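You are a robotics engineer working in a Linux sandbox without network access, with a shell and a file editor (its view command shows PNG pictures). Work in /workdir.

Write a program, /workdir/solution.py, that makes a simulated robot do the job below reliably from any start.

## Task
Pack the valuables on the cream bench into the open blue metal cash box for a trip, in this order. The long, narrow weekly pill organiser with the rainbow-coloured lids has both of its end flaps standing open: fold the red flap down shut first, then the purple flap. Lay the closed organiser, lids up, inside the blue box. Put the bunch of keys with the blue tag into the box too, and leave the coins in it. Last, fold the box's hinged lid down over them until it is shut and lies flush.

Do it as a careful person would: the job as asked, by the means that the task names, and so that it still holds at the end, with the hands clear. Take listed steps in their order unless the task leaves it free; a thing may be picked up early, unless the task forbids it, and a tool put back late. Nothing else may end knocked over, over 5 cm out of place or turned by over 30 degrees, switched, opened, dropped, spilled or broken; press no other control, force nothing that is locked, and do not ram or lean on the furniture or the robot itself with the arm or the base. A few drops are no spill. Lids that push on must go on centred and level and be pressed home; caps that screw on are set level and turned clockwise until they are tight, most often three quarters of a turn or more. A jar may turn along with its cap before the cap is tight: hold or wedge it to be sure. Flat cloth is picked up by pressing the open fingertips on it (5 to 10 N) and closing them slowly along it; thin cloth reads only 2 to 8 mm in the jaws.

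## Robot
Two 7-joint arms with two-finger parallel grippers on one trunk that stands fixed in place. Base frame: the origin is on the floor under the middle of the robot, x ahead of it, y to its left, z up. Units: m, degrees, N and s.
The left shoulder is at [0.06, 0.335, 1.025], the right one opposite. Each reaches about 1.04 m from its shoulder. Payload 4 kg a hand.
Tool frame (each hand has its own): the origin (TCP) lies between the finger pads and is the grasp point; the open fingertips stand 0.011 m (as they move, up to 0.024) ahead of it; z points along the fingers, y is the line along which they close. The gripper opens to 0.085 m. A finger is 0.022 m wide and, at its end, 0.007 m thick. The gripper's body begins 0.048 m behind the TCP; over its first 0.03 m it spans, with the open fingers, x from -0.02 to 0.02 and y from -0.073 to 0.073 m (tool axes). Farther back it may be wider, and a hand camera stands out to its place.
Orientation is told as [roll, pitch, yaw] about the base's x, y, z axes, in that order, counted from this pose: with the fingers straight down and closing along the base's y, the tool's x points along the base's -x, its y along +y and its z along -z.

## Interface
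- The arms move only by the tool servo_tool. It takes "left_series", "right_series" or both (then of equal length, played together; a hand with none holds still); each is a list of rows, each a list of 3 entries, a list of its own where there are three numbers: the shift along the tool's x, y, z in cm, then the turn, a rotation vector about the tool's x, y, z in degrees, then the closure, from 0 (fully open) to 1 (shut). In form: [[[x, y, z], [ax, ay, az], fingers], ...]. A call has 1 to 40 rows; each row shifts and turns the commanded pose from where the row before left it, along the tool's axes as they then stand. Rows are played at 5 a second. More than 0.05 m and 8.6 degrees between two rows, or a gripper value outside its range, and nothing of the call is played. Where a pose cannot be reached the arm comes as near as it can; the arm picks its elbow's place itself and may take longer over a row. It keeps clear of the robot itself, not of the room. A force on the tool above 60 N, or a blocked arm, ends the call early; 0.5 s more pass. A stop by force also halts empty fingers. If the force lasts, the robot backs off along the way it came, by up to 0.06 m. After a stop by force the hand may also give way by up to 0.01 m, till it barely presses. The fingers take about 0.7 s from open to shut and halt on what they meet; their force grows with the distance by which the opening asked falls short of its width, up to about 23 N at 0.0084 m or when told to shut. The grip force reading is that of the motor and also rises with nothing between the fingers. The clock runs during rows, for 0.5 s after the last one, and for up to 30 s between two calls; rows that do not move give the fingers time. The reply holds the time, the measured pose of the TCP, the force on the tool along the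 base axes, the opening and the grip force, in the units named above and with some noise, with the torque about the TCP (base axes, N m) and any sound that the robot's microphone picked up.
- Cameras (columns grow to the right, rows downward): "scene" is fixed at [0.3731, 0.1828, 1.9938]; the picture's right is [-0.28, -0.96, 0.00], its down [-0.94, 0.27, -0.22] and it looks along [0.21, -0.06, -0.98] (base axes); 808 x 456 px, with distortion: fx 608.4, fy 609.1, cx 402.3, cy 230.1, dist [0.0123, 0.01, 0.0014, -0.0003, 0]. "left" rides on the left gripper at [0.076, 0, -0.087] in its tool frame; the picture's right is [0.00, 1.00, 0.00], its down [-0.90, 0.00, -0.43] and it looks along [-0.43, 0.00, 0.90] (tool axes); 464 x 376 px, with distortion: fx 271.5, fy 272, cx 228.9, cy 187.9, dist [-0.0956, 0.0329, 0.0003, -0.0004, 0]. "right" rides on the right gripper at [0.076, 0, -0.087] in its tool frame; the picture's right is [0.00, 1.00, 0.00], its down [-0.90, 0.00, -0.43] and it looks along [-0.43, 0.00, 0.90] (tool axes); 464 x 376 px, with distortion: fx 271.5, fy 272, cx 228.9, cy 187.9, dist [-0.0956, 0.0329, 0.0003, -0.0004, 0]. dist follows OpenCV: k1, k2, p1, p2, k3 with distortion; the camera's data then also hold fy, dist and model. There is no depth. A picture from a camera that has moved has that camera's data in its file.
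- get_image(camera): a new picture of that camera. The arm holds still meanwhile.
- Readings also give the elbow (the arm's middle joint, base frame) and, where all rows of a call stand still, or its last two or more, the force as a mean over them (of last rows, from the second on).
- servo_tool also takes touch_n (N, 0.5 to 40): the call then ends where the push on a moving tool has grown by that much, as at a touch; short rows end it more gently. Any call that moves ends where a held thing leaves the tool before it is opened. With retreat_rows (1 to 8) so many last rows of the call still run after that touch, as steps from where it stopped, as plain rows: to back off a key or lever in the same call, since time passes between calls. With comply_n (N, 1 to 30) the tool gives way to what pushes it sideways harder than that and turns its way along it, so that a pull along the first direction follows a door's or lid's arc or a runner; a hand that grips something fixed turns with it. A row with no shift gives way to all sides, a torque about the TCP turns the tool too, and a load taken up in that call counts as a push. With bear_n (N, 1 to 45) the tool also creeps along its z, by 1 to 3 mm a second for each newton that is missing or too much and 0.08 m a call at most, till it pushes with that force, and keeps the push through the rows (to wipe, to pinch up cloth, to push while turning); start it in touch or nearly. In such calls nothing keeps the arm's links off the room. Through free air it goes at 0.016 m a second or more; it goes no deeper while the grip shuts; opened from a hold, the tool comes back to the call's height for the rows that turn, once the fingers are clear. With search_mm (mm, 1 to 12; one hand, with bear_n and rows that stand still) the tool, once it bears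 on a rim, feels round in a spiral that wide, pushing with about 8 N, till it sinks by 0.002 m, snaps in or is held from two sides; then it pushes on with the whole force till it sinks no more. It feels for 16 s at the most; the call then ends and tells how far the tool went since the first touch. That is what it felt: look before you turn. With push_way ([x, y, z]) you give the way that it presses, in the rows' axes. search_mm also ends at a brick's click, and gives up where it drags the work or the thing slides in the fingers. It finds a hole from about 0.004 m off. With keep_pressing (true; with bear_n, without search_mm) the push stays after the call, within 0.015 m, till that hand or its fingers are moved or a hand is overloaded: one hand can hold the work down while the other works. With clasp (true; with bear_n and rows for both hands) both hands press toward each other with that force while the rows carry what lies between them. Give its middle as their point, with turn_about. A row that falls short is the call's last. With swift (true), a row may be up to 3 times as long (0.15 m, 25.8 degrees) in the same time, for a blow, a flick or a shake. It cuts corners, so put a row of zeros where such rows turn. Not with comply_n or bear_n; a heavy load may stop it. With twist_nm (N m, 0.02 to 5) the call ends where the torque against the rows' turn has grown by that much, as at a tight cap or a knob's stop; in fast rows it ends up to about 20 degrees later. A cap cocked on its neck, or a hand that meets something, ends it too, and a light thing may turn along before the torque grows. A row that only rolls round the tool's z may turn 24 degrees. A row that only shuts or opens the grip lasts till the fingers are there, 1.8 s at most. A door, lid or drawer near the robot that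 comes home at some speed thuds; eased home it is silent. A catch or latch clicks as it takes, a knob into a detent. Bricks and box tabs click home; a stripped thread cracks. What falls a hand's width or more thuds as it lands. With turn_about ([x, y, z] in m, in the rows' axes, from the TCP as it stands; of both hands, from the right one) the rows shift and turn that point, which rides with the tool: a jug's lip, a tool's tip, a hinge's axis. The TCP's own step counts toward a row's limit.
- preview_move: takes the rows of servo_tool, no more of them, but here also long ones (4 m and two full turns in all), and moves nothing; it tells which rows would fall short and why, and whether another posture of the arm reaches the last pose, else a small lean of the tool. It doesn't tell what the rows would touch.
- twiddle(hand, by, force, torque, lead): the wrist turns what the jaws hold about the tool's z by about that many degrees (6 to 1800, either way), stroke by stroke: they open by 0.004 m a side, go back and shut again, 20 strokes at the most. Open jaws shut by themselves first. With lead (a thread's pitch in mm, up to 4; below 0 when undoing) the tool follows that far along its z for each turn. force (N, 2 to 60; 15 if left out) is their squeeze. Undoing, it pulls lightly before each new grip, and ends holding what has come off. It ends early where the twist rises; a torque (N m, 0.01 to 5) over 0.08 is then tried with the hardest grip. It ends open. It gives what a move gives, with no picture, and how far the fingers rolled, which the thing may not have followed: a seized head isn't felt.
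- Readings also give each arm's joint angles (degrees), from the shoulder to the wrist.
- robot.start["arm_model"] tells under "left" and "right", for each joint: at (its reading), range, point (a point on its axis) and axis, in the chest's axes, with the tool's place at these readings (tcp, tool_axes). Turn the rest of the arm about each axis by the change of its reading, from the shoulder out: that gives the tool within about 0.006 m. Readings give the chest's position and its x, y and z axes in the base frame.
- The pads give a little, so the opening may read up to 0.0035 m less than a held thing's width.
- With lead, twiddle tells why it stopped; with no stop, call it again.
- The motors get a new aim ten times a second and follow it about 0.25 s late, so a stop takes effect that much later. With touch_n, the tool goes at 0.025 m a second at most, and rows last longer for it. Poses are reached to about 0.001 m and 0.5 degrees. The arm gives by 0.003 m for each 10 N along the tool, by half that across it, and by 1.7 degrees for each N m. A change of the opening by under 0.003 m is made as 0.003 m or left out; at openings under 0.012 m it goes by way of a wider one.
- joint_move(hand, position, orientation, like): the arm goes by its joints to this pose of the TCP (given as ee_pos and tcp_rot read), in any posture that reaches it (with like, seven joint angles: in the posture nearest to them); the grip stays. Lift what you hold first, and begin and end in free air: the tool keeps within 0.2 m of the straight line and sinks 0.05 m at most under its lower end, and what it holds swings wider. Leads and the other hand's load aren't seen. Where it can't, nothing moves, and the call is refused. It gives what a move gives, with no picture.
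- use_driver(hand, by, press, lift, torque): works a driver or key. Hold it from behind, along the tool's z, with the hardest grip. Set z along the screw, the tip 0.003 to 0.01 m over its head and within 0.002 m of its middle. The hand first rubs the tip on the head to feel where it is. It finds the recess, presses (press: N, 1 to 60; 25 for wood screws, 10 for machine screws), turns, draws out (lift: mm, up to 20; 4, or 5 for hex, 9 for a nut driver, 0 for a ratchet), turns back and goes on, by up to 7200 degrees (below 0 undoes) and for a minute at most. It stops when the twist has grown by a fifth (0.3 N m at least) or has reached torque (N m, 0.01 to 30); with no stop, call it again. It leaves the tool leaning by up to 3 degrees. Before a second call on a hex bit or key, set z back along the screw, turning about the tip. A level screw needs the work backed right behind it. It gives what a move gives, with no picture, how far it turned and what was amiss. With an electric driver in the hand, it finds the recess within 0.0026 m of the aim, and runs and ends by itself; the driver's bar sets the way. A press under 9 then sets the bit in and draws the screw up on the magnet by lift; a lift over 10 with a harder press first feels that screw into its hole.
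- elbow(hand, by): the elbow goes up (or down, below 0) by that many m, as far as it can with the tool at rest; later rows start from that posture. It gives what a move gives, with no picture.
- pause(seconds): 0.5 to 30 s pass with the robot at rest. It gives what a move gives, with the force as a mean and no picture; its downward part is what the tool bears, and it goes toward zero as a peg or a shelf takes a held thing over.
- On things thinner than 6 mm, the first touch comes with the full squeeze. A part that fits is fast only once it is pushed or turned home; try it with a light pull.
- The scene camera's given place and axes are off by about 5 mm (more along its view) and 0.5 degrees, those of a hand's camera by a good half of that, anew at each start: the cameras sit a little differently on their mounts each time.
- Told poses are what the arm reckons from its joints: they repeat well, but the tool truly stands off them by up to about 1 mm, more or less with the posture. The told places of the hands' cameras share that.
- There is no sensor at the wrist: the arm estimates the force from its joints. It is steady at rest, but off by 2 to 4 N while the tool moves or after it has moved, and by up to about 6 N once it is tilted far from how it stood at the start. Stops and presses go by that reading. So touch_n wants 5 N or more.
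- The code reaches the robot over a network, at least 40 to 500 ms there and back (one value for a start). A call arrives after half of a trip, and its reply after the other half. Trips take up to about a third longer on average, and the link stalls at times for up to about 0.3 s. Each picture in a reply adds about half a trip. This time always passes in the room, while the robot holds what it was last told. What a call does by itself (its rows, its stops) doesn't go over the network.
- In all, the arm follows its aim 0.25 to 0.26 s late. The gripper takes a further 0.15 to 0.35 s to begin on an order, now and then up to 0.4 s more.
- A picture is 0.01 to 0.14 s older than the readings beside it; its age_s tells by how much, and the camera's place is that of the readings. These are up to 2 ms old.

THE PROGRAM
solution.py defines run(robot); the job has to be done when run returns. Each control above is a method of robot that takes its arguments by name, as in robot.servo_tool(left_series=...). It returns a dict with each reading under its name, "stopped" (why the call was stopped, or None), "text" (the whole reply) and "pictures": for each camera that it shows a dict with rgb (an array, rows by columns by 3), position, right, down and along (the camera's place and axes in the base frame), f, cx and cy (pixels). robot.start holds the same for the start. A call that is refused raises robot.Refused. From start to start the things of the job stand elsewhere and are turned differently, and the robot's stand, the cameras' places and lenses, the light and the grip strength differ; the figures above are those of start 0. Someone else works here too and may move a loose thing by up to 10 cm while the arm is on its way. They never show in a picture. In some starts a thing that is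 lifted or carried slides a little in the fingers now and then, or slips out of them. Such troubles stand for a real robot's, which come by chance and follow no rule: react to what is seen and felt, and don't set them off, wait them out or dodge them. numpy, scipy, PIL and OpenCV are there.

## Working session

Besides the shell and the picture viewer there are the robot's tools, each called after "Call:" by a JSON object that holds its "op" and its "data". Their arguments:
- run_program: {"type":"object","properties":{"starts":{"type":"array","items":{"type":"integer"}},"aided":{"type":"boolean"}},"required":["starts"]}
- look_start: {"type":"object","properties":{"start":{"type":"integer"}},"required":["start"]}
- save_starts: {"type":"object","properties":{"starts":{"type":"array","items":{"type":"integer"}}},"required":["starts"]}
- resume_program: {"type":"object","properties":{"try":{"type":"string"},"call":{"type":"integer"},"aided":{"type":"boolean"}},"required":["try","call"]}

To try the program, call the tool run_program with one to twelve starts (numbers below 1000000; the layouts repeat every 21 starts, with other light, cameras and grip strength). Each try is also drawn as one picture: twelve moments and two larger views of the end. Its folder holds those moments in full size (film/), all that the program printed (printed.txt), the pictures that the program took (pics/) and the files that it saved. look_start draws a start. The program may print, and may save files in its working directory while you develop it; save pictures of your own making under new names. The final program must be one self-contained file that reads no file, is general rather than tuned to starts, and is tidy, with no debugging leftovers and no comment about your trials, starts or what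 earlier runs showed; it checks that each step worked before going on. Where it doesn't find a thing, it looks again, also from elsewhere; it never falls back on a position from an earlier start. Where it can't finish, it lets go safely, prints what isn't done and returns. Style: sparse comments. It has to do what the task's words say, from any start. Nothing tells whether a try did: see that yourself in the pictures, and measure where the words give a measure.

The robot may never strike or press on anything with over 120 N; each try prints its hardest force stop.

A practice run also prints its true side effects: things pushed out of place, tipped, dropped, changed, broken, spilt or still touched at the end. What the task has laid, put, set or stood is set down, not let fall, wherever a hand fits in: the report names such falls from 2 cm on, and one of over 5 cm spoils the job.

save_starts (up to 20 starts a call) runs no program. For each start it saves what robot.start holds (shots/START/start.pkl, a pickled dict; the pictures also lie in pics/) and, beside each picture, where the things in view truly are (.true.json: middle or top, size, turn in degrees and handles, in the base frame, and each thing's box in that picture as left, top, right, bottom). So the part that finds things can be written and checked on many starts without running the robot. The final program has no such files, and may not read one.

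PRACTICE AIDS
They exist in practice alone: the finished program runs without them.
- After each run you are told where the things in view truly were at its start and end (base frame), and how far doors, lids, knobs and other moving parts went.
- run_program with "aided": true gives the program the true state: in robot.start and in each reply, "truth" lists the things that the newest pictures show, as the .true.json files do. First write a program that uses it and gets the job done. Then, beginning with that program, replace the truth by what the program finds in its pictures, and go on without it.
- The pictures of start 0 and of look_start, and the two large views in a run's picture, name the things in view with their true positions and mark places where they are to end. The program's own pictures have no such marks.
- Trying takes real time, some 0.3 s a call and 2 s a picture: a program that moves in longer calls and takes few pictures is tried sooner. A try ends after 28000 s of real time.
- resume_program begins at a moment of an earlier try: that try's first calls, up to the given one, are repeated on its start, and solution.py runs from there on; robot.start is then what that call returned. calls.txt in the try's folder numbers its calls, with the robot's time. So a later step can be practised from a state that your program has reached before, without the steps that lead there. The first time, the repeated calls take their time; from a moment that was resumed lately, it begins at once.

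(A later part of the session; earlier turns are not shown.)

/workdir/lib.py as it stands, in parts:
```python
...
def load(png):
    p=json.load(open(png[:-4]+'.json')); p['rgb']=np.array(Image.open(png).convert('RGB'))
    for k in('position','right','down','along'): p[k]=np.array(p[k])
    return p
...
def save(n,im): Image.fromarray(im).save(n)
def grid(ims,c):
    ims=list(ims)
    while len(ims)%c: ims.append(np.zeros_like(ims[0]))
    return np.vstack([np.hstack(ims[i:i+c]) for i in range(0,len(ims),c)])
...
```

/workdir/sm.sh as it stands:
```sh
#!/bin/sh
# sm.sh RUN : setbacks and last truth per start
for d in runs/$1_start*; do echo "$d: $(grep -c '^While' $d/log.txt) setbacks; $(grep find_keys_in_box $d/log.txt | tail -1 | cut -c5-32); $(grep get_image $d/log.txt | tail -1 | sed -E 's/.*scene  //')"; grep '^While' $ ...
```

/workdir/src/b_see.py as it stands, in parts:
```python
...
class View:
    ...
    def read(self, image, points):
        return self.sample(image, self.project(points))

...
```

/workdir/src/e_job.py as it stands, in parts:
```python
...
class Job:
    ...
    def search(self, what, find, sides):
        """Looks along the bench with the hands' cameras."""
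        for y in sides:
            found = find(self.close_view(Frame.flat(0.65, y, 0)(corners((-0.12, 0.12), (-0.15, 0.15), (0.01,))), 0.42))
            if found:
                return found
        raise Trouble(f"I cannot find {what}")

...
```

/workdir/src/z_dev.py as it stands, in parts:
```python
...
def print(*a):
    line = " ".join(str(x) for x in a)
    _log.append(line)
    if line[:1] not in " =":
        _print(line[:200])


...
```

Call:
{"op": "run_program", "data": {"starts": [15,16,17,18,19,20], "aided": true}}

```text
start 15: the program ran to its end; ended at 212 s after 93 calls; force stops 0; side effects: none; picture: runs/021_start15/film.png
truly, at the start (base frame, m): monday lid of the pill box middle [0.504, 0.308, 0.858], turned to 110.0 degrees (shut 0.0, open 110.0); sunday lid of the pill box middle [0.628, 0.437, 0.858], turned to 110.0 degrees (shut 0.0, open 110.0); weekly pill box middle [0.585, 0.354, 0.821], turned 46.0 degrees; cash box top [0.634, -0.023, 0.814], turned -15.0 degrees; bunch of keys middle [0.574, -0.234, 0.813], turned 56.0 degrees; cash box lid middle [0.668, 0.102, 0.944], turned to 105.0 degrees (shut 0.0, open 105.0); coin middle [0.601, -0.03, 0.815], turned -105.0 degrees; coin middle [0.609, -0.001, 0.815], turned -105.0 degrees; cash box middle [0.634, -0.023, 0.836], turned -15.0 degrees; coin middle [0.63, -0.038, 0.815], turned -105.0 degrees; coin middle [0.638, -0.009, 0.815], turned -105.0 degrees; coin middle [0.659, -0.045, 0.815], turned -105.0 degrees; coin middle [0.667, -0.016, 0.815], turned -105.0 degrees; pestle middle [0.82, 0.01, 0.89], turned -90.0 degrees
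truly, at the end (base frame, m): monday lid of the pill box middle [0.715, -0.062, 0.84], turned to -0.0 degrees (shut 0.0, open 110.0); sunday lid of the pill box middle [0.543, -0.016, 0.84], turned to -0.0 degrees (shut 0.0, open 110.0); weekly pill box middle [0.628, -0.043, 0.827], turned 165.0 degrees; cash box top [0.634, -0.023, 0.814], turned -15.0 degrees; cash box lid middle [0.633, -0.025, 0.886], turned to -0.0 degrees (shut 0.0, open 105.0)
truly, parts that move: monday lid of the pill box turns from 0 (shut) to 110 (open) degrees: 110 at the start, -0 to 110 on the way, -0 at the end; sunday lid of the pill box turns from 0 (shut) to 110 (open) degrees: 110 at the start, -0 to 110 on the way, -0 at the end; cash box lid turns from 0 (shut) to 105 (open) degrees: 105 at the start, -0 to 105 on the way, -0 at the end; tuesday lid of the pill box turns from 0 (shut) to 110 (open) degrees: -0 at the start, -0 to -0 on the way, -0 at the end; wednesday lid of the pill box turns from 0 (shut) to 110 (open) degrees: -0 at the start, -0 to -0 on the way, -0 at the end; thursday lid of the pill box turns from 0 (shut) to 110 (open) degrees: -0 at the start, -0 to -0 on the way, -0 at the end; friday lid of the pill box turns from 0 (shut) to 110 (open) degrees: -0 at the start, -0 to -0 on the way, -0 at the end; saturday lid of the pill box turns from 0 (shut) to 110 (open) degrees: -0 at the start, -0 to -0 on the way, -0 at the end
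The box is packed and shut.

start 16: the program ran to its end; ended at 195 s after 88 calls; force stops 0; side effects: none; picture: runs/021_start16/film.png
truly, at the start (base frame, m): monday lid of the pill box middle [0.646, 0.28, 0.858], turned to 110.0 degrees (shut 0.0, open 110.0); sunday lid of the pill box middle [0.542, 0.425, 0.858], turned to 110.0 degrees (shut 0.0, open 110.0); weekly pill box middle [0.616, 0.368, 0.821], turned 126.0 degrees; cash box top [0.633, 0.024, 0.814], turned 0.0 degrees; bunch of keys middle [0.749, -0.327, 0.813], turned -117.0 degrees; cash box lid middle [0.634, 0.154, 0.944], turned to 105.0 degrees (shut 0.0, open 105.0); coin middle [0.603, 0.009, 0.815], turned -90.0 degrees; coin middle [0.603, 0.039, 0.815], turned -90.0 degrees; cash box middle [0.633, 0.024, 0.836], turned 0.0 degrees; coin middle [0.633, 0.009, 0.815], turned -90.0 degrees; coin middle [0.633, 0.039, 0.815], turned -90.0 degrees; coin middle [0.663, 0.009, 0.815], turned -90.0 degrees; coin middle [0.663, 0.039, 0.815], turned -90.0 degrees; pestle middle [0.82, 0.01, 0.89], turned -90.0 degrees
truly, at the end (base frame, m): monday lid of the pill box middle [0.546, 0.006, 0.84], turned to -0.0 degrees (shut 0.0, open 110.0); sunday lid of the pill box middle [0.724, 0.005, 0.84], turned to -0.0 degrees (shut 0.0, open 110.0); weekly pill box middle [0.635, 0.01, 0.827], turned 0.0 degrees; cash box top [0.633, 0.024, 0.814], turned 0.0 degrees; cash box lid middle [0.633, 0.022, 0.886], turned to -0.0 degrees (shut 0.0, open 105.0)
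truly, parts that move: monday lid of the pill box turns from 0 (shut) to 110 (open) degrees: 110 at the start, -0 to 110 on the way, -0 at the end; sunday lid of the pill box turns from 0 (shut) to 110 (open) degrees: 110 at the start, -0 to 110 on the way, -0 at the end; cash box lid turns from 0 (shut) to 105 (open) degrees: 105 at the start, -0 to 105 on the way, -0 at the end; saturday lid of the pill box turns from 0 (shut) to 110 (open) degrees: -0 at the start, -0 to -0 on the way, -0 at the end; friday lid of the pill box turns from 0 (shut) to 110 (open) degrees: -0 at the start, -0 to -0 on the way, -0 at the end; thursday lid of the pill box turns from 0 (shut) to 110 (open) degrees: -0 at the start, -0 to -0 on the way, -0 at the end; wednesday lid of the pill box turns from 0 (shut) to 110 (open) degrees: -0 at the start, -0 to -0 on the way, -0 at the end; tuesday lid of the pill box turns from 0 (shut) to 110 (open) degrees: -0 at the start, -0 to -0 on the way, -0 at the end
The box is packed and shut.

start 17: the program ran to its end; ended at 209 s after 84 calls; force stops 0; side effects: none; picture: runs/021_start17/film.png
truly, at the start (base frame, m): monday lid of the pill box middle [0.525, 0.412, 0.858], turned to 110.0 degrees (shut 0.0, open 110.0); sunday lid of the pill box middle [0.7, 0.444, 0.858], turned to 110.0 degrees (shut 0.0, open 110.0); weekly pill box middle [0.617, 0.402, 0.821], turned 10.0 degrees; cash box top [0.65, 0.028, 0.814], turned 77.0 degrees; bunch of keys middle [0.714, -0.248, 0.813], turned -73.0 degrees; cash box lid middle [0.523, 0.056, 0.944], turned to 105.0 degrees (shut 0.0, open 105.0); tuesday lid of the pill box middle [0.559, 0.387, 0.834], turned to -0.0 degrees (shut 0.0, open 110.0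); coin middle [0.629, 0.002, 0.815], turned -13.0 degrees; wednesday lid of the pill box middle [0.589, 0.393, 0.834], turned to -0.0 degrees (shut 0.0, open 110.0); coin middle [0.635, 0.031, 0.815], turned -13.0 degrees; cash box middle [0.65, 0.028, 0.836], turned 77.0 degrees; coin middle [0.658, -0.005, 0.815], turned -13.0 degrees; coin middle [0.642, 0.06, 0.815], turned -13.0 degrees; thursday lid of the pill box middle [0.618, 0.398, 0.834], turned to -0.0 degrees (shut 0.0, open 110.0); coin middle [0.665, 0.025, 0.815], turned -13.0 degrees
truly, at the end (base frame, m): monday lid of the pill box middle [0.687, 0.113, 0.84], turned to -0.0 degrees (shut 0.0, open 110.0); sunday lid of the pill box middle [0.647, -0.061, 0.84], turned to -0.0 degrees (shut 0.0, open 110.0); weekly pill box middle [0.671, 0.025, 0.827], turned -103.0 degrees; cash box top [0.648, 0.028, 0.814], turned 77.0 degrees; bunch of keys middle [0.598, 0.0, 0.817], turned -103.0 degrees; cash box lid middle [0.651, 0.027, 0.886], turned to -0.0 degrees (shut 0.0, open 105.0)
truly, parts that move: monday lid of the pill box turns from 0 (shut) to 110 (open) degrees: 110 at the start, -0 to 110 on the way, -0 at the end; sunday lid of the pill box turns from 0 (shut) to 110 (open) degrees: 110 at the start, -0 to 110 on the way, -0 at the end; cash box lid turns from 0 (shut) to 105 (open) degrees: 105 at the start, -0 to 105 on the way, -0 at the end; tuesday lid of the pill box turns from 0 (shut) to 110 (open) degrees: -0 at the start, -0 to -0 on the way, -0 at the end; wednesday lid of the pill box turns from 0 (shut) to 110 (open) degrees: -0 at the start, -0 to -0 on the way, -0 at the end; thursday lid of the pill box turns from 0 (shut) to 110 (open) degrees: -0 at the start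, -0 to -0 on the way, -0 at the end; friday lid of the pill box turns from 0 (shut) to 110 (open) degrees: -0 at the start, -0 to -0 on the way, -0 at the end; saturday lid of the pill box turns from 0 (shut) to 110 (open) degrees: -0 at the start, -0 to -0 on the way, -0 at the end
The box is packed and shut.

start 18: the program ran to its end; ended at 226 s after 101 calls; force stops 1, the hardest at 60 N; side effects: none; picture: runs/021_start18/film.png
truly, at the start (base frame, m): monday lid of the pill box middle [0.604, 0.454, 0.858], turned to 110.0 degrees (shut 0.0, open 110.0); sunday lid of the pill box middle [0.738, 0.336, 0.858], turned to 110.0 degrees (shut 0.0, open 110.0); weekly pill box middle [0.653, 0.375, 0.821], turned -41.0 degrees; cash box top [0.631, -0.018, 0.814], turned 118.0 degrees; bunch of keys middle [0.612, -0.262, 0.813], turned -70.0 degrees; cash box lid middle [0.517, -0.08, 0.944], turned to 105.0 degrees (shut 0.0, open 105.0); tuesday lid of the pill box middle [0.606, 0.411, 0.834], turned to -0.0 degrees (shut 0.0, open 110.0); wednesday lid of the pill box middle [0.628, 0.392, 0.834], turned to -0.0 degrees (shut 0.0, open 110.0); thursday lid of the pill box middle [0.65, 0.372, 0.834], turned to -0.0 degrees (shut 0.0, open 110.0); friday lid of the pill box middle [0.673, 0.352, 0.834], turned to -0.0 degrees (shut 0.0, open 110.0); coin middle [0.604, 0.001, 0.815], turned 28.0 degrees; saturday lid of the pill box middle [0.695, 0.333, 0.834], turned to -0.0 degrees (shut 0.0, open 110.0); coin middle [0.618, -0.025, 0.815], turned 28.0 degrees; cash box middle [0.631, -0.018, 0.836], turned 118.0 degrees; coin middle [0.632, -0.052, 0.815], turned 28.0 degrees; coin middle [0.63, 0.015, 0.815], turned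 28.0 degrees
truly, at the end (base frame, m): monday lid of the pill box middle [0.604, 0.071, 0.84], turned to -0.0 degrees (shut 0.0, open 110.0); sunday lid of the pill box middle [0.69, -0.086, 0.84], turned to -0.0 degrees (shut 0.0, open 110.0); weekly pill box middle [0.651, -0.006, 0.827], turned -61.0 degrees; cash box top [0.631, -0.018, 0.814], turned 118.0 degrees; bunch of keys middle [0.609, -0.072, 0.817], turned -58.0 degrees; cash box lid middle [0.633, -0.017, 0.886], turned to -0.0 degrees (shut 0.0, open 105.0)
truly, parts that move: monday lid of the pill box turns from 0 (shut) to 110 (open) degrees: 110 at the start, -0 to 110 on the way, -0 at the end; sunday lid of the pill box turns from 0 (shut) to 110 (open) degrees: 110 at the start, -0 to 110 on the way, -0 at the end; cash box lid turns from 0 (shut) to 105 (open) degrees: 105 at the start, -0 to 105 on the way, -0 at the end; tuesday lid of the pill box turns from 0 (shut) to 110 (open) degrees: -0 at the start, -0 to -0 on the way, -0 at the end; wednesday lid of the pill box turns from 0 (shut) to 110 (open) degrees: -0 at the start, -0 to -0 on the way, -0 at the end; thursday lid of the pill box turns from 0 (shut) to 110 (open) degrees: -0 at the start, -0 to -0 on the way, -0 at the end; friday lid of the pill box turns from 0 (shut) to 110 (open) degrees: -0 at the start, -0 to -0 on the way, -0 at the end; saturday lid of the pill box turns from 0 (shut) to 110 (open) degrees: -0 at the start, -0 to -0 on the way, -0 at the end
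While shutting the red flap: the organiser has moved.
The box is packed and shut.

start 19: the program ran to its end; ended at 194 s after 87 calls; force stops 0; side effects: none; picture: runs/021_start19/film.png
truly, at the start (base frame, m): monday lid of the pill box middle [0.689, 0.263, 0.858], turned to 110.0 degrees (shut 0.0, open 110.0); sunday lid of the pill box middle [0.513, 0.292, 0.858], turned to 110.0 degrees (shut 0.0, open 110.0); weekly pill box middle [0.605, 0.304, 0.821], turned 171.0 degrees; cash box top [0.618, -0.116, 0.814], turned -112.0 degrees; bunch of keys middle [0.727, -0.519, 0.813], turned 34.0 degrees; cash box lid middle [0.739, -0.165, 0.944], turned to 105.0 degrees (shut 0.0, open 105.0); saturday lid of the pill box middle [0.547, 0.318, 0.834], turned to -0.0 degrees (shut 0.0, open 110.0); friday lid of the pill box middle [0.576, 0.313, 0.834], turned to -0.0 degrees (shut 0.0, open 110.0); thursday lid of the pill box middle [0.606, 0.308, 0.834], turned to -0.0 degrees (shut 0.0, open 110.0); wednesday lid of the pill box middle [0.635, 0.303, 0.834], turned to -0.0 degrees (shut 0.0, open 110.0); coin middle [0.593, -0.138, 0.815], turned 158.0 degrees; coin middle [0.604, -0.111, 0.815], turned 158.0 degrees; cash box middle [0.618, -0.116, 0.836], turned -112.0 degrees; coin middle [0.615, -0.083, 0.815], turned 158.0 degrees; tuesday lid of the pill box middle [0.664, 0.298, 0.834], turned to -0.0 degrees (shut 0.0, open 110.0); coin middle [0.621, -0.15, 0.815], turned 158.0 degrees
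truly, at the end (base frame, m): monday lid of the pill box middle [0.634, -0.025, 0.84], turned to -0.0 degrees (shut 0.0, open 110.0); sunday lid of the pill box middle [0.568, -0.191, 0.84], turned to -0.0 degrees (shut 0.0, open 110.0); weekly pill box middle [0.605, -0.11, 0.827], turned -111.0 degrees; cash box top [0.618, -0.116, 0.814], turned -112.0 degrees; cash box lid middle [0.616, -0.115, 0.886], turned to -0.0 degrees (shut 0.0, open 105.0)
truly, parts that move: monday lid of the pill box turns from 0 (shut) to 110 (open) degrees: 110 at the start, -0 to 110 on the way, -0 at the end; sunday lid of the pill box turns from 0 (shut) to 110 (open) degrees: 110 at the start, -0 to 110 on the way, -0 at the end; cash box lid turns from 0 (shut) to 105 (open) degrees: 105 at the start, -0 to 105 on the way, -0 at the end; saturday lid of the pill box turns from 0 (shut) to 110 (open) degrees: -0 at the start, -0 to -0 on the way, -0 at the end; friday lid of the pill box turns from 0 (shut) to 110 (open) degrees: -0 at the start, -0 to -0 on the way, -0 at the end; thursday lid of the pill box turns from 0 (shut) to 110 (open) degrees: -0 at the start, -0 to -0 on the way, -0 at the end; wednesday lid of the pill box turns from 0 (shut) to 110 (open) degrees: -0 at the start, -0 to -0 on the way, -0 at the end; tuesday lid of the pill box turns from 0 (shut) to 110 (open) degrees: -0 at the start, -0 to -0 on the way, -0 at the end
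The box is packed and shut.

start 20: the program ran to its end; ended at 197 s after 90 calls; force stops 1, the hardest at 60 N; side effects: none; picture: runs/021_start20/film.png
truly, at the start (base frame, m): monday lid of the pill box middle [0.661, 0.123, 0.858], turned to 110.0 degrees (shut 0.0, open 110.0); sunday lid of the pill box middle [0.543, 0.256, 0.858], turned to 110.0 degrees (shut 0.0, open 110.0); weekly pill box middle [0.622, 0.207, 0.821], turned 132.0 degrees; cash box top [0.635, -0.062, 0.814], turned 6.0 degrees; bunch of keys middle [0.656, -0.535, 0.813], turned -9.0 degrees; cash box lid middle [0.623, 0.067, 0.944], turned to 105.0 degrees (shut 0.0, open 105.0); saturday lid of the pill box middle [0.585, 0.254, 0.834], turned to -0.0 degrees (shut 0.0, open 110.0); friday lid of the pill box middle [0.605, 0.232, 0.834], turned to -0.0 degrees (shut 0.0, open 110.0); thursday lid of the pill box middle [0.625, 0.21, 0.834], turned to -0.0 degrees (shut 0.0, open 110.0); wednesday lid of the pill box middle [0.645, 0.187, 0.834], turned to -0.0 degrees (shut 0.0, open 110.0); coin middle [0.607, -0.08, 0.815], turned -84.0 degrees; coin middle [0.604, -0.05, 0.815], turned -84.0 degrees; tuesday lid of the pill box middle [0.665, 0.165, 0.834], turned to -0.0 degrees (shut 0.0, open 110.0); cash box middle [0.635, -0.062, 0.836], turned 6.0 degrees; coin middle [0.636, -0.077, 0.815], turned -84.0 degrees; coin middle [0.634, -0.047, 0.815], turned -84.0 degrees
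truly, at the end (base frame, m): monday lid of the pill box middle [0.726, -0.07, 0.84], turned to -0.0 degrees (shut 0.0, open 110.0); sunday lid of the pill box middle [0.548, -0.085, 0.84], turned to -0.0 degrees (shut 0.0, open 110.0); weekly pill box middle [0.637, -0.081, 0.827], turned -175.0 degrees; cash box top [0.634, -0.06, 0.814], turned 5.0 degrees; cash box lid middle [0.635, -0.062, 0.886], turned to -0.0 degrees (shut 0.0, open 105.0)
truly, parts that move: monday lid of the pill box turns from 0 (shut) to 110 (open) degrees: 110 at the start, -0 to 110 on the way, -0 at the end; sunday lid of the pill box turns from 0 (shut) to 110 (open) degrees: 110 at the start, -0 to 110 on the way, -0 at the end; cash box lid turns from 0 (shut) to 105 (open) degrees: 105 at the start, -0 to 105 on the way, -0 at the end; saturday lid of the pill box turns from 0 (shut) to 110 (open) degrees: -0 at the start, -0 to -0 on the way, -0 at the end; friday lid of the pill box turns from 0 (shut) to 110 (open) degrees: -0 at the start, -0 to -0 on the way, -0 at the end; thursday lid of the pill box turns from 0 (shut) to 110 (open) degrees: -0 at the start, -0 to -0 on the way, -0 at the end; wednesday lid of the pill box turns from 0 (shut) to 110 (open) degrees: -0 at the start, -0 to -0 on the way, -0 at the end; tuesday lid of the pill box turns from 0 (shut) to 110 (open) degrees: -0 at the start, -0 to -0 on the way, -0 at the end
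The box is packed and shut.
```

```bash
cd /workdir && ./sm.sh 021; for s in 18 20; do echo == $s; grep -n -B12 -A4 "stopped in" runs/021_start$s/log.txt | grep -B12 -A4 -v "TOUCH" | grep -B12 -A4 "60 N\|above\|exceed\|limit" | sed -E 's/ j \[[^]]*\]//' | cut -c1-200; done; grep -h "press: top" runs/02[01]_*/log.txt | cut -c1-45 | paste - - - ; grep -B1 "== let_go" -A3 runs/021_start18/log.txt | head -8 | cut -c1-200; grep -B4 "has moved" runs/021_start18/log.txt | cut -c1-200
```

```text
runs/021_start15: 0 setbacks; find_keys_in_box: q0.73 lid ; O[0.628, -0.043, 0.827] 165.0 t0 K[0.641, 0.018, 0.817] 163.0 t0 B[0.634, -0.023, 0.836] -15.0 t0 
runs/021_start16: 0 setbacks; find_keys_in_box: q0.72 lid ; O[0.635, 0.01, 0.827] 0.0 t0 K[0.633, 0.064, 0.818] 2.0 t8 B[0.633, 0.024, 0.836] 0.0 t0 
runs/021_start17: 0 setbacks; find_keys_in_box: q0.73 lid ; O[0.671, 0.025, 0.827] -103.0 t0 K[0.598, 0.0, 0.817] -103.0 t0 B[0.648, 0.028, 0.836] 77.0 t0 
runs/021_start18: 1 setbacks; find_keys_in_box: q0.63 lid ; O[0.651, -0.006, 0.827] -61.0 t0 K[0.609, -0.072, 0.817] -58.0 t0 B[0.631, -0.018, 0.836] 118.0 t0 
While shutting the red flap: the organiser has moved.
runs/021_start19: 0 setbacks; find_keys_in_box: q0.70 lid ; O[0.605, -0.11, 0.827] -111.0 t0 K[0.669, -0.093, 0.817] 66.0 t0 B[0.618, -0.116, 0.836] -112.0 t0 
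runs/021_start20: 0 setbacks; find_keys_in_box: q0.73 lid ; O[0.637, -0.081, 0.827] -175.0 t0 K[0.63, -0.018, 0.817] -178.0 t0 B[0.634, -0.06, 0.836] 5.0 t0 
== 18
69-    choose: left [0.709, 0.313, 0.867] yaw 109 lean [-15.0, 0.0] d0.644 bend 51-69 wind 120/134 (0.2s)
70-  [37] t87 l n11 tn- [0.726, 0.367, 0.988] F [-0.7, -0.8, -0.5] w 0.0  
71-  [38] get_image left  O[0.652, 0.374, 0.821] -41.0 t0 K[0.612, -0.262, 0.813] -70.0 t0 B[0.631, -0.018, 0.836] 118.0 t0 sun110.0 cas105.0
72-    fit_organiser: q1.00 lid 0.0 [0.653, 0.373, 0.81] yaw -40.9 tilt 0.0 ERR [0.7, -0.5] 0.1 (0.1s)
73-  [39] t93 l n21 tn9 [0.752, 0.367, 0.892] F [-1.0, -1.0, 2.0] w 0.0  
74-  [40] t97 l n19 tn9 [0.71, 0.311, 0.867] F [1.5, 0.4, 0.4] w 0.0  
75-  [41] t98 l n1 tn- [0.71, 0.311, 0.862] F [0.1, -0.2, 0.7] w 0.0  
76-  [42] t99 l n1 tn- [0.71, 0.311, 0.861] F [-0.2, 0.1, 4.2] w 0.0  
77-  [43] t100 l n1 tn- [0.71, 0.311, 0.86] F [-0.8, -0.7, 8.7] w 0.0  
78-  [44] t101 l n1 tn- [0.71, 0.311, 0.86] F [-2.6, 0.0, 13.7] w 0.0  
79-  [45] t102 l n1 tn- [0.711, 0.311, 0.86] F [-3.9, 0.1, 18.0] w 0.0  
80-  [46] t103 l n1 tn- [0.711, 0.311, 0.859] F [-5.5, 1.0, 23.0] w 0.0  
81:  [47] t104 l n1 tn- [0.712, 0.31, 0.859] F [0.2, -0.6, 3.7] w 0.0 stopped in row 1 (left hand): the force on the tool passed its limit at 60 N (the readings are from after the stop) click
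82-  [48] t106 l n1 tn- [0.71, 0.312, 0.866] F [0.8, -2.3, -0.1] w 0.0  
83-    press: top 0.0229 clicked True (0.0s)
84-  [49] t107 l n3 tn- [0.694, 0.312, 0.925] F [0.3, -1.4, 0.9] w 0.0  
85-== pack_organiser
== 20
23-    survey: box q0.99 lid 105.5 [0.634, -0.061, 0.81] yaw 5.6 tilt 0.0 ERR [-0.8, 0.8] -0.4 scene_error [-3.3  8.4  0. ] (4.6s)
24-== fold_flap 0
25-    choose: left [0.69, 0.152, 0.87] yaw -138 lean [0.0, 30.0] d0.641 bend 55-68 wind 230/226 (0.3s)
26-  [12] t30 l n20 tn- [0.63, 0.166, 0.977] F [0.7, 0.1, 1.0] w 0.0  
27-  [13] get_image left  O[0.622, 0.207, 0.821] 132.0 t0 K[0.656, -0.535, 0.813] -9.0 t0 B[0.635, -0.062, 0.836] 6.0 t0 mon110.0 sun110.0 cas105.0
28-    fit_organiser: q0.75 lid 0.0 [0.62, 0.208, 0.81] yaw 132.1 tilt 0.0 ERR [-1.8, 1.2] 0.1 (0.1s)
29-  [14] t35 l n21 tn9 [0.628, 0.116, 0.891] F [-0.5, -0.8, 2.2] w 0.0  
30-  [15] t39 l n19 tn9 [0.688, 0.154, 0.869] F [0.2, -0.6, 0.1] w 0.0  
31-  [16] t41 l n1 tn- [0.689, 0.152, 0.866] F [0.2, -1.2, 1.3] w 0.0  
32-  [17] t41 l n1 tn- [0.689, 0.153, 0.863] F [1.0, -1.0, 3.5] w 0.0  
33-  [18] t42 l n1 tn- [0.689, 0.153, 0.862] F [-0.7, -0.2, 7.5] w 0.0  
34-  [19] t43 l n1 tn- [0.689, 0.153, 0.861] F [-0.8, 0.4, 11.2] w 0.0  
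35:  [20] t44 l n1 tn- [0.689, 0.153, 0.86] F [0.5, 0.1, 3.3] w 0.0 stopped in row 1 (left hand): the force on the tool passed its limit at 60 N (the readings are from after the stop) click
36-  [21] t45 l n1 tn- [0.689, 0.153, 0.869] F [0.3, -0.6, 1.9] w 0.0  
37-    press: top 0.0229 clicked True (0.0s)
38-  [22] t46 l n3 tn- [0.688, 0.184, 0.921] F [-0.3, -0.9, 1.4] w 0.0  
39-== fold_flap 6
    press: top 0.0229 clicked True (0.0s)	    press: top 0.0221 clicked True (0.0s)	    press: top 0.0821 clicked False (0.0s)
    press: top 0.0234 clicked True (0.0s)	    press: top 0.0245 clicked True (0.0s)	    press: top 0.0817 clicked False (0.0s)
    press: top 0.0239 clicked True (0.0s)	    press: top 0.0216 clicked True (0.0s)	    press: top 0.0817 clicked False (0.0s)
    press: top 0.0246 clicked True (0.0s)	    press: top 0.0245 clicked True (0.0s)	    press: top 0.0818 clicked False (0.0s)
    press: top 0.0227 clicked True (0.0s)	    press: top 0.0250 clicked True (0.0s)	    press: top 0.0810 clicked False (0.0s)
    press: top 0.0229 clicked True (0.0s)	    press: top 0.0222 clicked True (0.0s)	    press: top 0.0819 clicked False (0.0s)
    press: top 0.0243 clicked True (0.0s)	    press: top 0.0242 clicked True (0.0s)	    press: top 0.0820 clicked False (0.0s)
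    press: top 0.0243 clicked True (0.0s)	    press: top 0.0242 clicked True (0.0s)	    press: top 0.0818 clicked False (0.0s)
    press: top 0.0264 clicked True (0.0s)	    press: top 0.0273 clicked True (0.0s)	    press: top 0.0814 clicked False (0.0s)
    press: top 0.0240 clicked True (0.0s)	    press: top 0.0229 clicked True (0.0s)	    press: top 0.0818 clicked False (0.0s)
    press: top 0.0239 clicked True (0.0s)	    press: top 0.0242 clicked True (0.0s)	    press: top 0.0824 clicked False (0.0s)
    press: top 0.0229 clicked True (0.0s)	    press: top 0.0240 clicked True (0.0s)	    press: top 0.0819 clicked False (0.0s)
== let_go
  [1] t6 l n24 tn- [0.33, 0.45, 1.1] F [0.4, 0.5, 0.8] w 0.0851 j [25, -5, 45, 100, 4, 84, -50]  
  [2] joint_move [-14.5, -2.6, 9.3, 99.0, 0.4, 83.6, -46.3] None
  [3] t12 r n15 tn- [0.33, -0.451, 1.1] F [0.2, 0.5, 1.4] w 0.0851 j [7, -3, 29, 99, 2, 84, 92]  
--
While shutting the red flap: the organiser has moved.
== let_go
  [15] t41 l n13 tn- [0.331, 0.451, 1.099] F [0.2, -0.8, -0.1] w 0.0 j [-45, -2, -20, 98, -1, 83, 36]  
    choose: left [0.583, 0.437, 0.867] yaw 169 lean [-0.0, -0.0] d0.633 bend 62-79 wind 169/180 (0.3s)
  [13] t36 l n12 tn- [0.626, 0.489, 0.954] F [0.7, -0.3, 1.2] w 0.0 j [-25, 44, -19, 61, 13, 77, 18]  
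  [14] get_image left  O[0.653, 0.375, 0.821] -41.0 t0 K[0.612, -0.262, 0.813] -70.0 t0 B[0.631, -0.018, 0.836] 118.0 t0 mon110.0 sun110.0 cas105.0
    fit_organiser: q0.11 lid 0.0 [0.65, 0.384, 0.81] yaw -41.5 tilt 0.0 ERR [-3.2, 9.2] -0.5 (0.1s)
While shutting the red flap: the organiser has moved.
```

```bash
cd /workdir && python3 - <<'E'
import glob,re
for d in sorted(glob.glob('runs/0[12]*_start*')):
    if d[5:8]<'019': continue
    try: L=open(d+'/log.txt').read().split('\n')
    except: continue
    out=[]
    for i,l in enumerate(L):
        if l.endswith('click') and ' n1 ' in l:
            f=lambda x:float(re.search(r'F \[[^,]*, [^,]*, ([^\]]*)\]',x).group(1))
            out.append('%.0f->%.0f'%(f(L[i-1]),f(l)))
    print(d[5:],out)
E
sed -n 1,30p runs/021_start18/log.txt | sed -E 's/ j \[[^]]*\]//' | cut -c1-150; ls runs/021_start18/pics/*.png | head -9
```

```text
019_start3 ['29->32', '29->32']
019_start4 ['20->21', '10->13']
019_start6 ['8->12', '20->24']
019_start7 ['10->15', '11->12']
019_start8 ['21->26', '11->14']
019_start9 []
020_start10 ['20->23', '10->13']
020_start11 ['9->13', '16->21']
020_start12 ['21->26', '18->19']
020_start13 ['10->14', '9->13']
020_start14 ['15->19', '10->14']
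020_start9 ['21->23', '29->32']
021_start15 ['19->22', '15->20']
021_start16 ['13->15', '17->22']
021_start17 ['6->12', '8->10']
021_start18 ['18->21', '23->4']
021_start19 ['16->20', '12->15']
021_start20 ['11->3', '13->18']
== let_go
  [1] t6 l n24 tn- [0.33, 0.45, 1.1] F [0.4, 0.5, 0.8] w 0.0851  
  [2] joint_move [-14.5, -2.6, 9.3, 99.0, 0.4, 83.6, -46.3] None
  [3] t12 r n15 tn- [0.33, -0.451, 1.1] F [0.2, 0.5, 1.4] w 0.0851  
  [4] get_image scene  O[0.653, 0.375, 0.821] -41.0 t0 K[0.612, -0.262, 0.813] -70.0 t0 B[0.631, -0.018, 0.836] 118.0 t0 mon110.0 sun110.0 cas105.0
    find_box: q0.99 lid 105.0 [0.634, -0.028, 0.81] yaw 118.5 tilt 0.0 ERR [3.4, -9.8] 0.5 (0.8s)
    fit_organiser: q0.99 lid 0.0 [0.656, 0.368, 0.81] yaw -41.1 tilt 0.0 ERR [2.6, -6.7] -0.1 (0.1s)
    fit_organiser: q0.99 lid 0.0 [0.656, 0.368, 0.81] yaw -41.1 tilt 0.0 ERR [2.6, -6.7] -0.1 (0.1s)
    fit_organiser: q0.99 lid 0.0 [0.656, 0.368, 0.81] yaw -41.1 tilt 0.0 ERR [2.6, -6.7] -0.1 (0.1s)
    choose: right [0.604, -0.053, 1.144] yaw -120 lean [-11.0, -11.0] d0.681 bend 89-89 wind 204/204 (0.1s)
  [6] t20 r n18 tn- [0.604, -0.053, 1.146] F [0.3, 0.7, 1.3] w 0.0851  
  [7] get_image right  O[0.653, 0.375, 0.821] -41.0 t0 K[0.612, -0.262, 0.813] -70.0 t0 B[0.631, -0.018, 0.836] 118.0 t0 mon110.0 sun110.0 cas105.0
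    mount_error: [3.3 0.3 1.1] 0.60 (0.3s)
  [8] t25 r n18 tn- [0.329, -0.45, 1.099] F [2.3, 2.3, 0.6] w 0.0851  
    choose: left [0.619, 0.331, 1.014] yaw -120 lean [-11.0, -11.0] d0.582 bend 74-74 wind 269/269 (0.1s)
  [10] t30 l n12 tn- [0.618, 0.332, 1.015] F [-0.6, -0.1, -0.1] w 0.0851  
  [11] get_image left  O[0.653, 0.375, 0.821] -41.0 t0 K[0.612, -0.262, 0.813] -70.0 t0 B[0.631, -0.018, 0.836] 118.0 t0 mon110.0 sun110.0 cas105.0
    mount_error: [11.4 -5.1 -9.9] 0.36 (0.3s)
    fit_organiser: q0.75 lid 0.0 [0.649, 0.385, 0.81] yaw -40.5 tilt 0.0 ERR [-4.0, 10.0] 0.5 (0.2s)
    fit_organiser: q0.40 lid 0.0 [0.637, 0.371, 0.81] yaw -41.4 tilt 0.0 ERR [-15.8, -3.5] -0.4 (0.2s)
    fit_organiser: q0.74 lid 0.0 [0.649, 0.385, 0.81] yaw -40.6 tilt 0.0 ERR [-4.0, 9.8] 0.4 (0.2s)
    flap_angle: 110.0 (0.0s)
    flap_angle: 110.0 (0.0s)
    survey: box q0.96 lid 105.9 [0.63, -0.018, 0.81] yaw 118.6 tilt 0.0 ERR [-0.8, 0.1] 0.6 scene_error [ 5.  -9.6  0. ] (4.8s)
== fold_flap 0
    choose: left [0.583, 0.437, 0.867] yaw 169 lean [-0.0, -0.0] d0.633 bend 62-79 wind 169/180 (0.3s)
  [13] t36 l n12 tn- [0.626, 0.489, 0.954] F [0.7, -0.3, 1.2] w 0.0  
  [14] get_image left  O[0.653, 0.375, 0.821] -41.0 t0 K[0.612, -0.262, 0.813] -70.0 t0 B[0.631, -0.018, 0.836] 118.0 t0 mon110.0 sun110.0 cas105.0
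    fit_organiser: q0.11 lid 0.0 [0.65, 0.384, 0.81] yaw -41.5 tilt 0.0 ERR [-3.2, 9.2] -0.5 (0.1s)
While shutting the red flap: the organiser has moved.
runs/021_start18/pics/000_left.png
runs/021_start18/pics/000_right.png
runs/021_start18/pics/000_scene.png
runs/021_start18/pics/006_scene.png
runs/021_start18/pics/010_right.png
runs/021_start18/pics/015_left.png
runs/021_start18/pics/019_left.png
runs/021_start18/pics/022_scene.png
runs/021_start18/pics/026_right.png
```

```bash
cd /workdir && grep mount_error runs/021_start18/log.txt | head -12; python3 - <<'E'
import lib,cv2,numpy as np
ims=[cv2.resize(lib.load(f'runs/021_start18/pics/{n}.png')['rgb'],None,fx=1.5,fy=1.5) for n in ('015_left','000_left')]
lib.save('v/a.png',lib.grid(ims,2))
E
```

```text
    mount_error: [3.3 0.3 1.1] 0.60 (0.3s)
    mount_error: [11.4 -5.1 -9.9] 0.36 (0.3s)
    mount_error: [3.6 0.  1.5] 0.60 (0.2s)
    mount_error: [0.1 1.6 5.7] 0.48 (0.3s)
    mount_error: [-0.7  1.7  5.9] 0.48 (0.3s)
    mount_error: [3.4 0.1 2.2] 0.66 (0.3s)
    mount_error: [ 3.  -0.6  1.3] 0.53 (0.2s)
    mount_error: [ 3.1 -0.1  1.4] 0.37 (0.2s)
```

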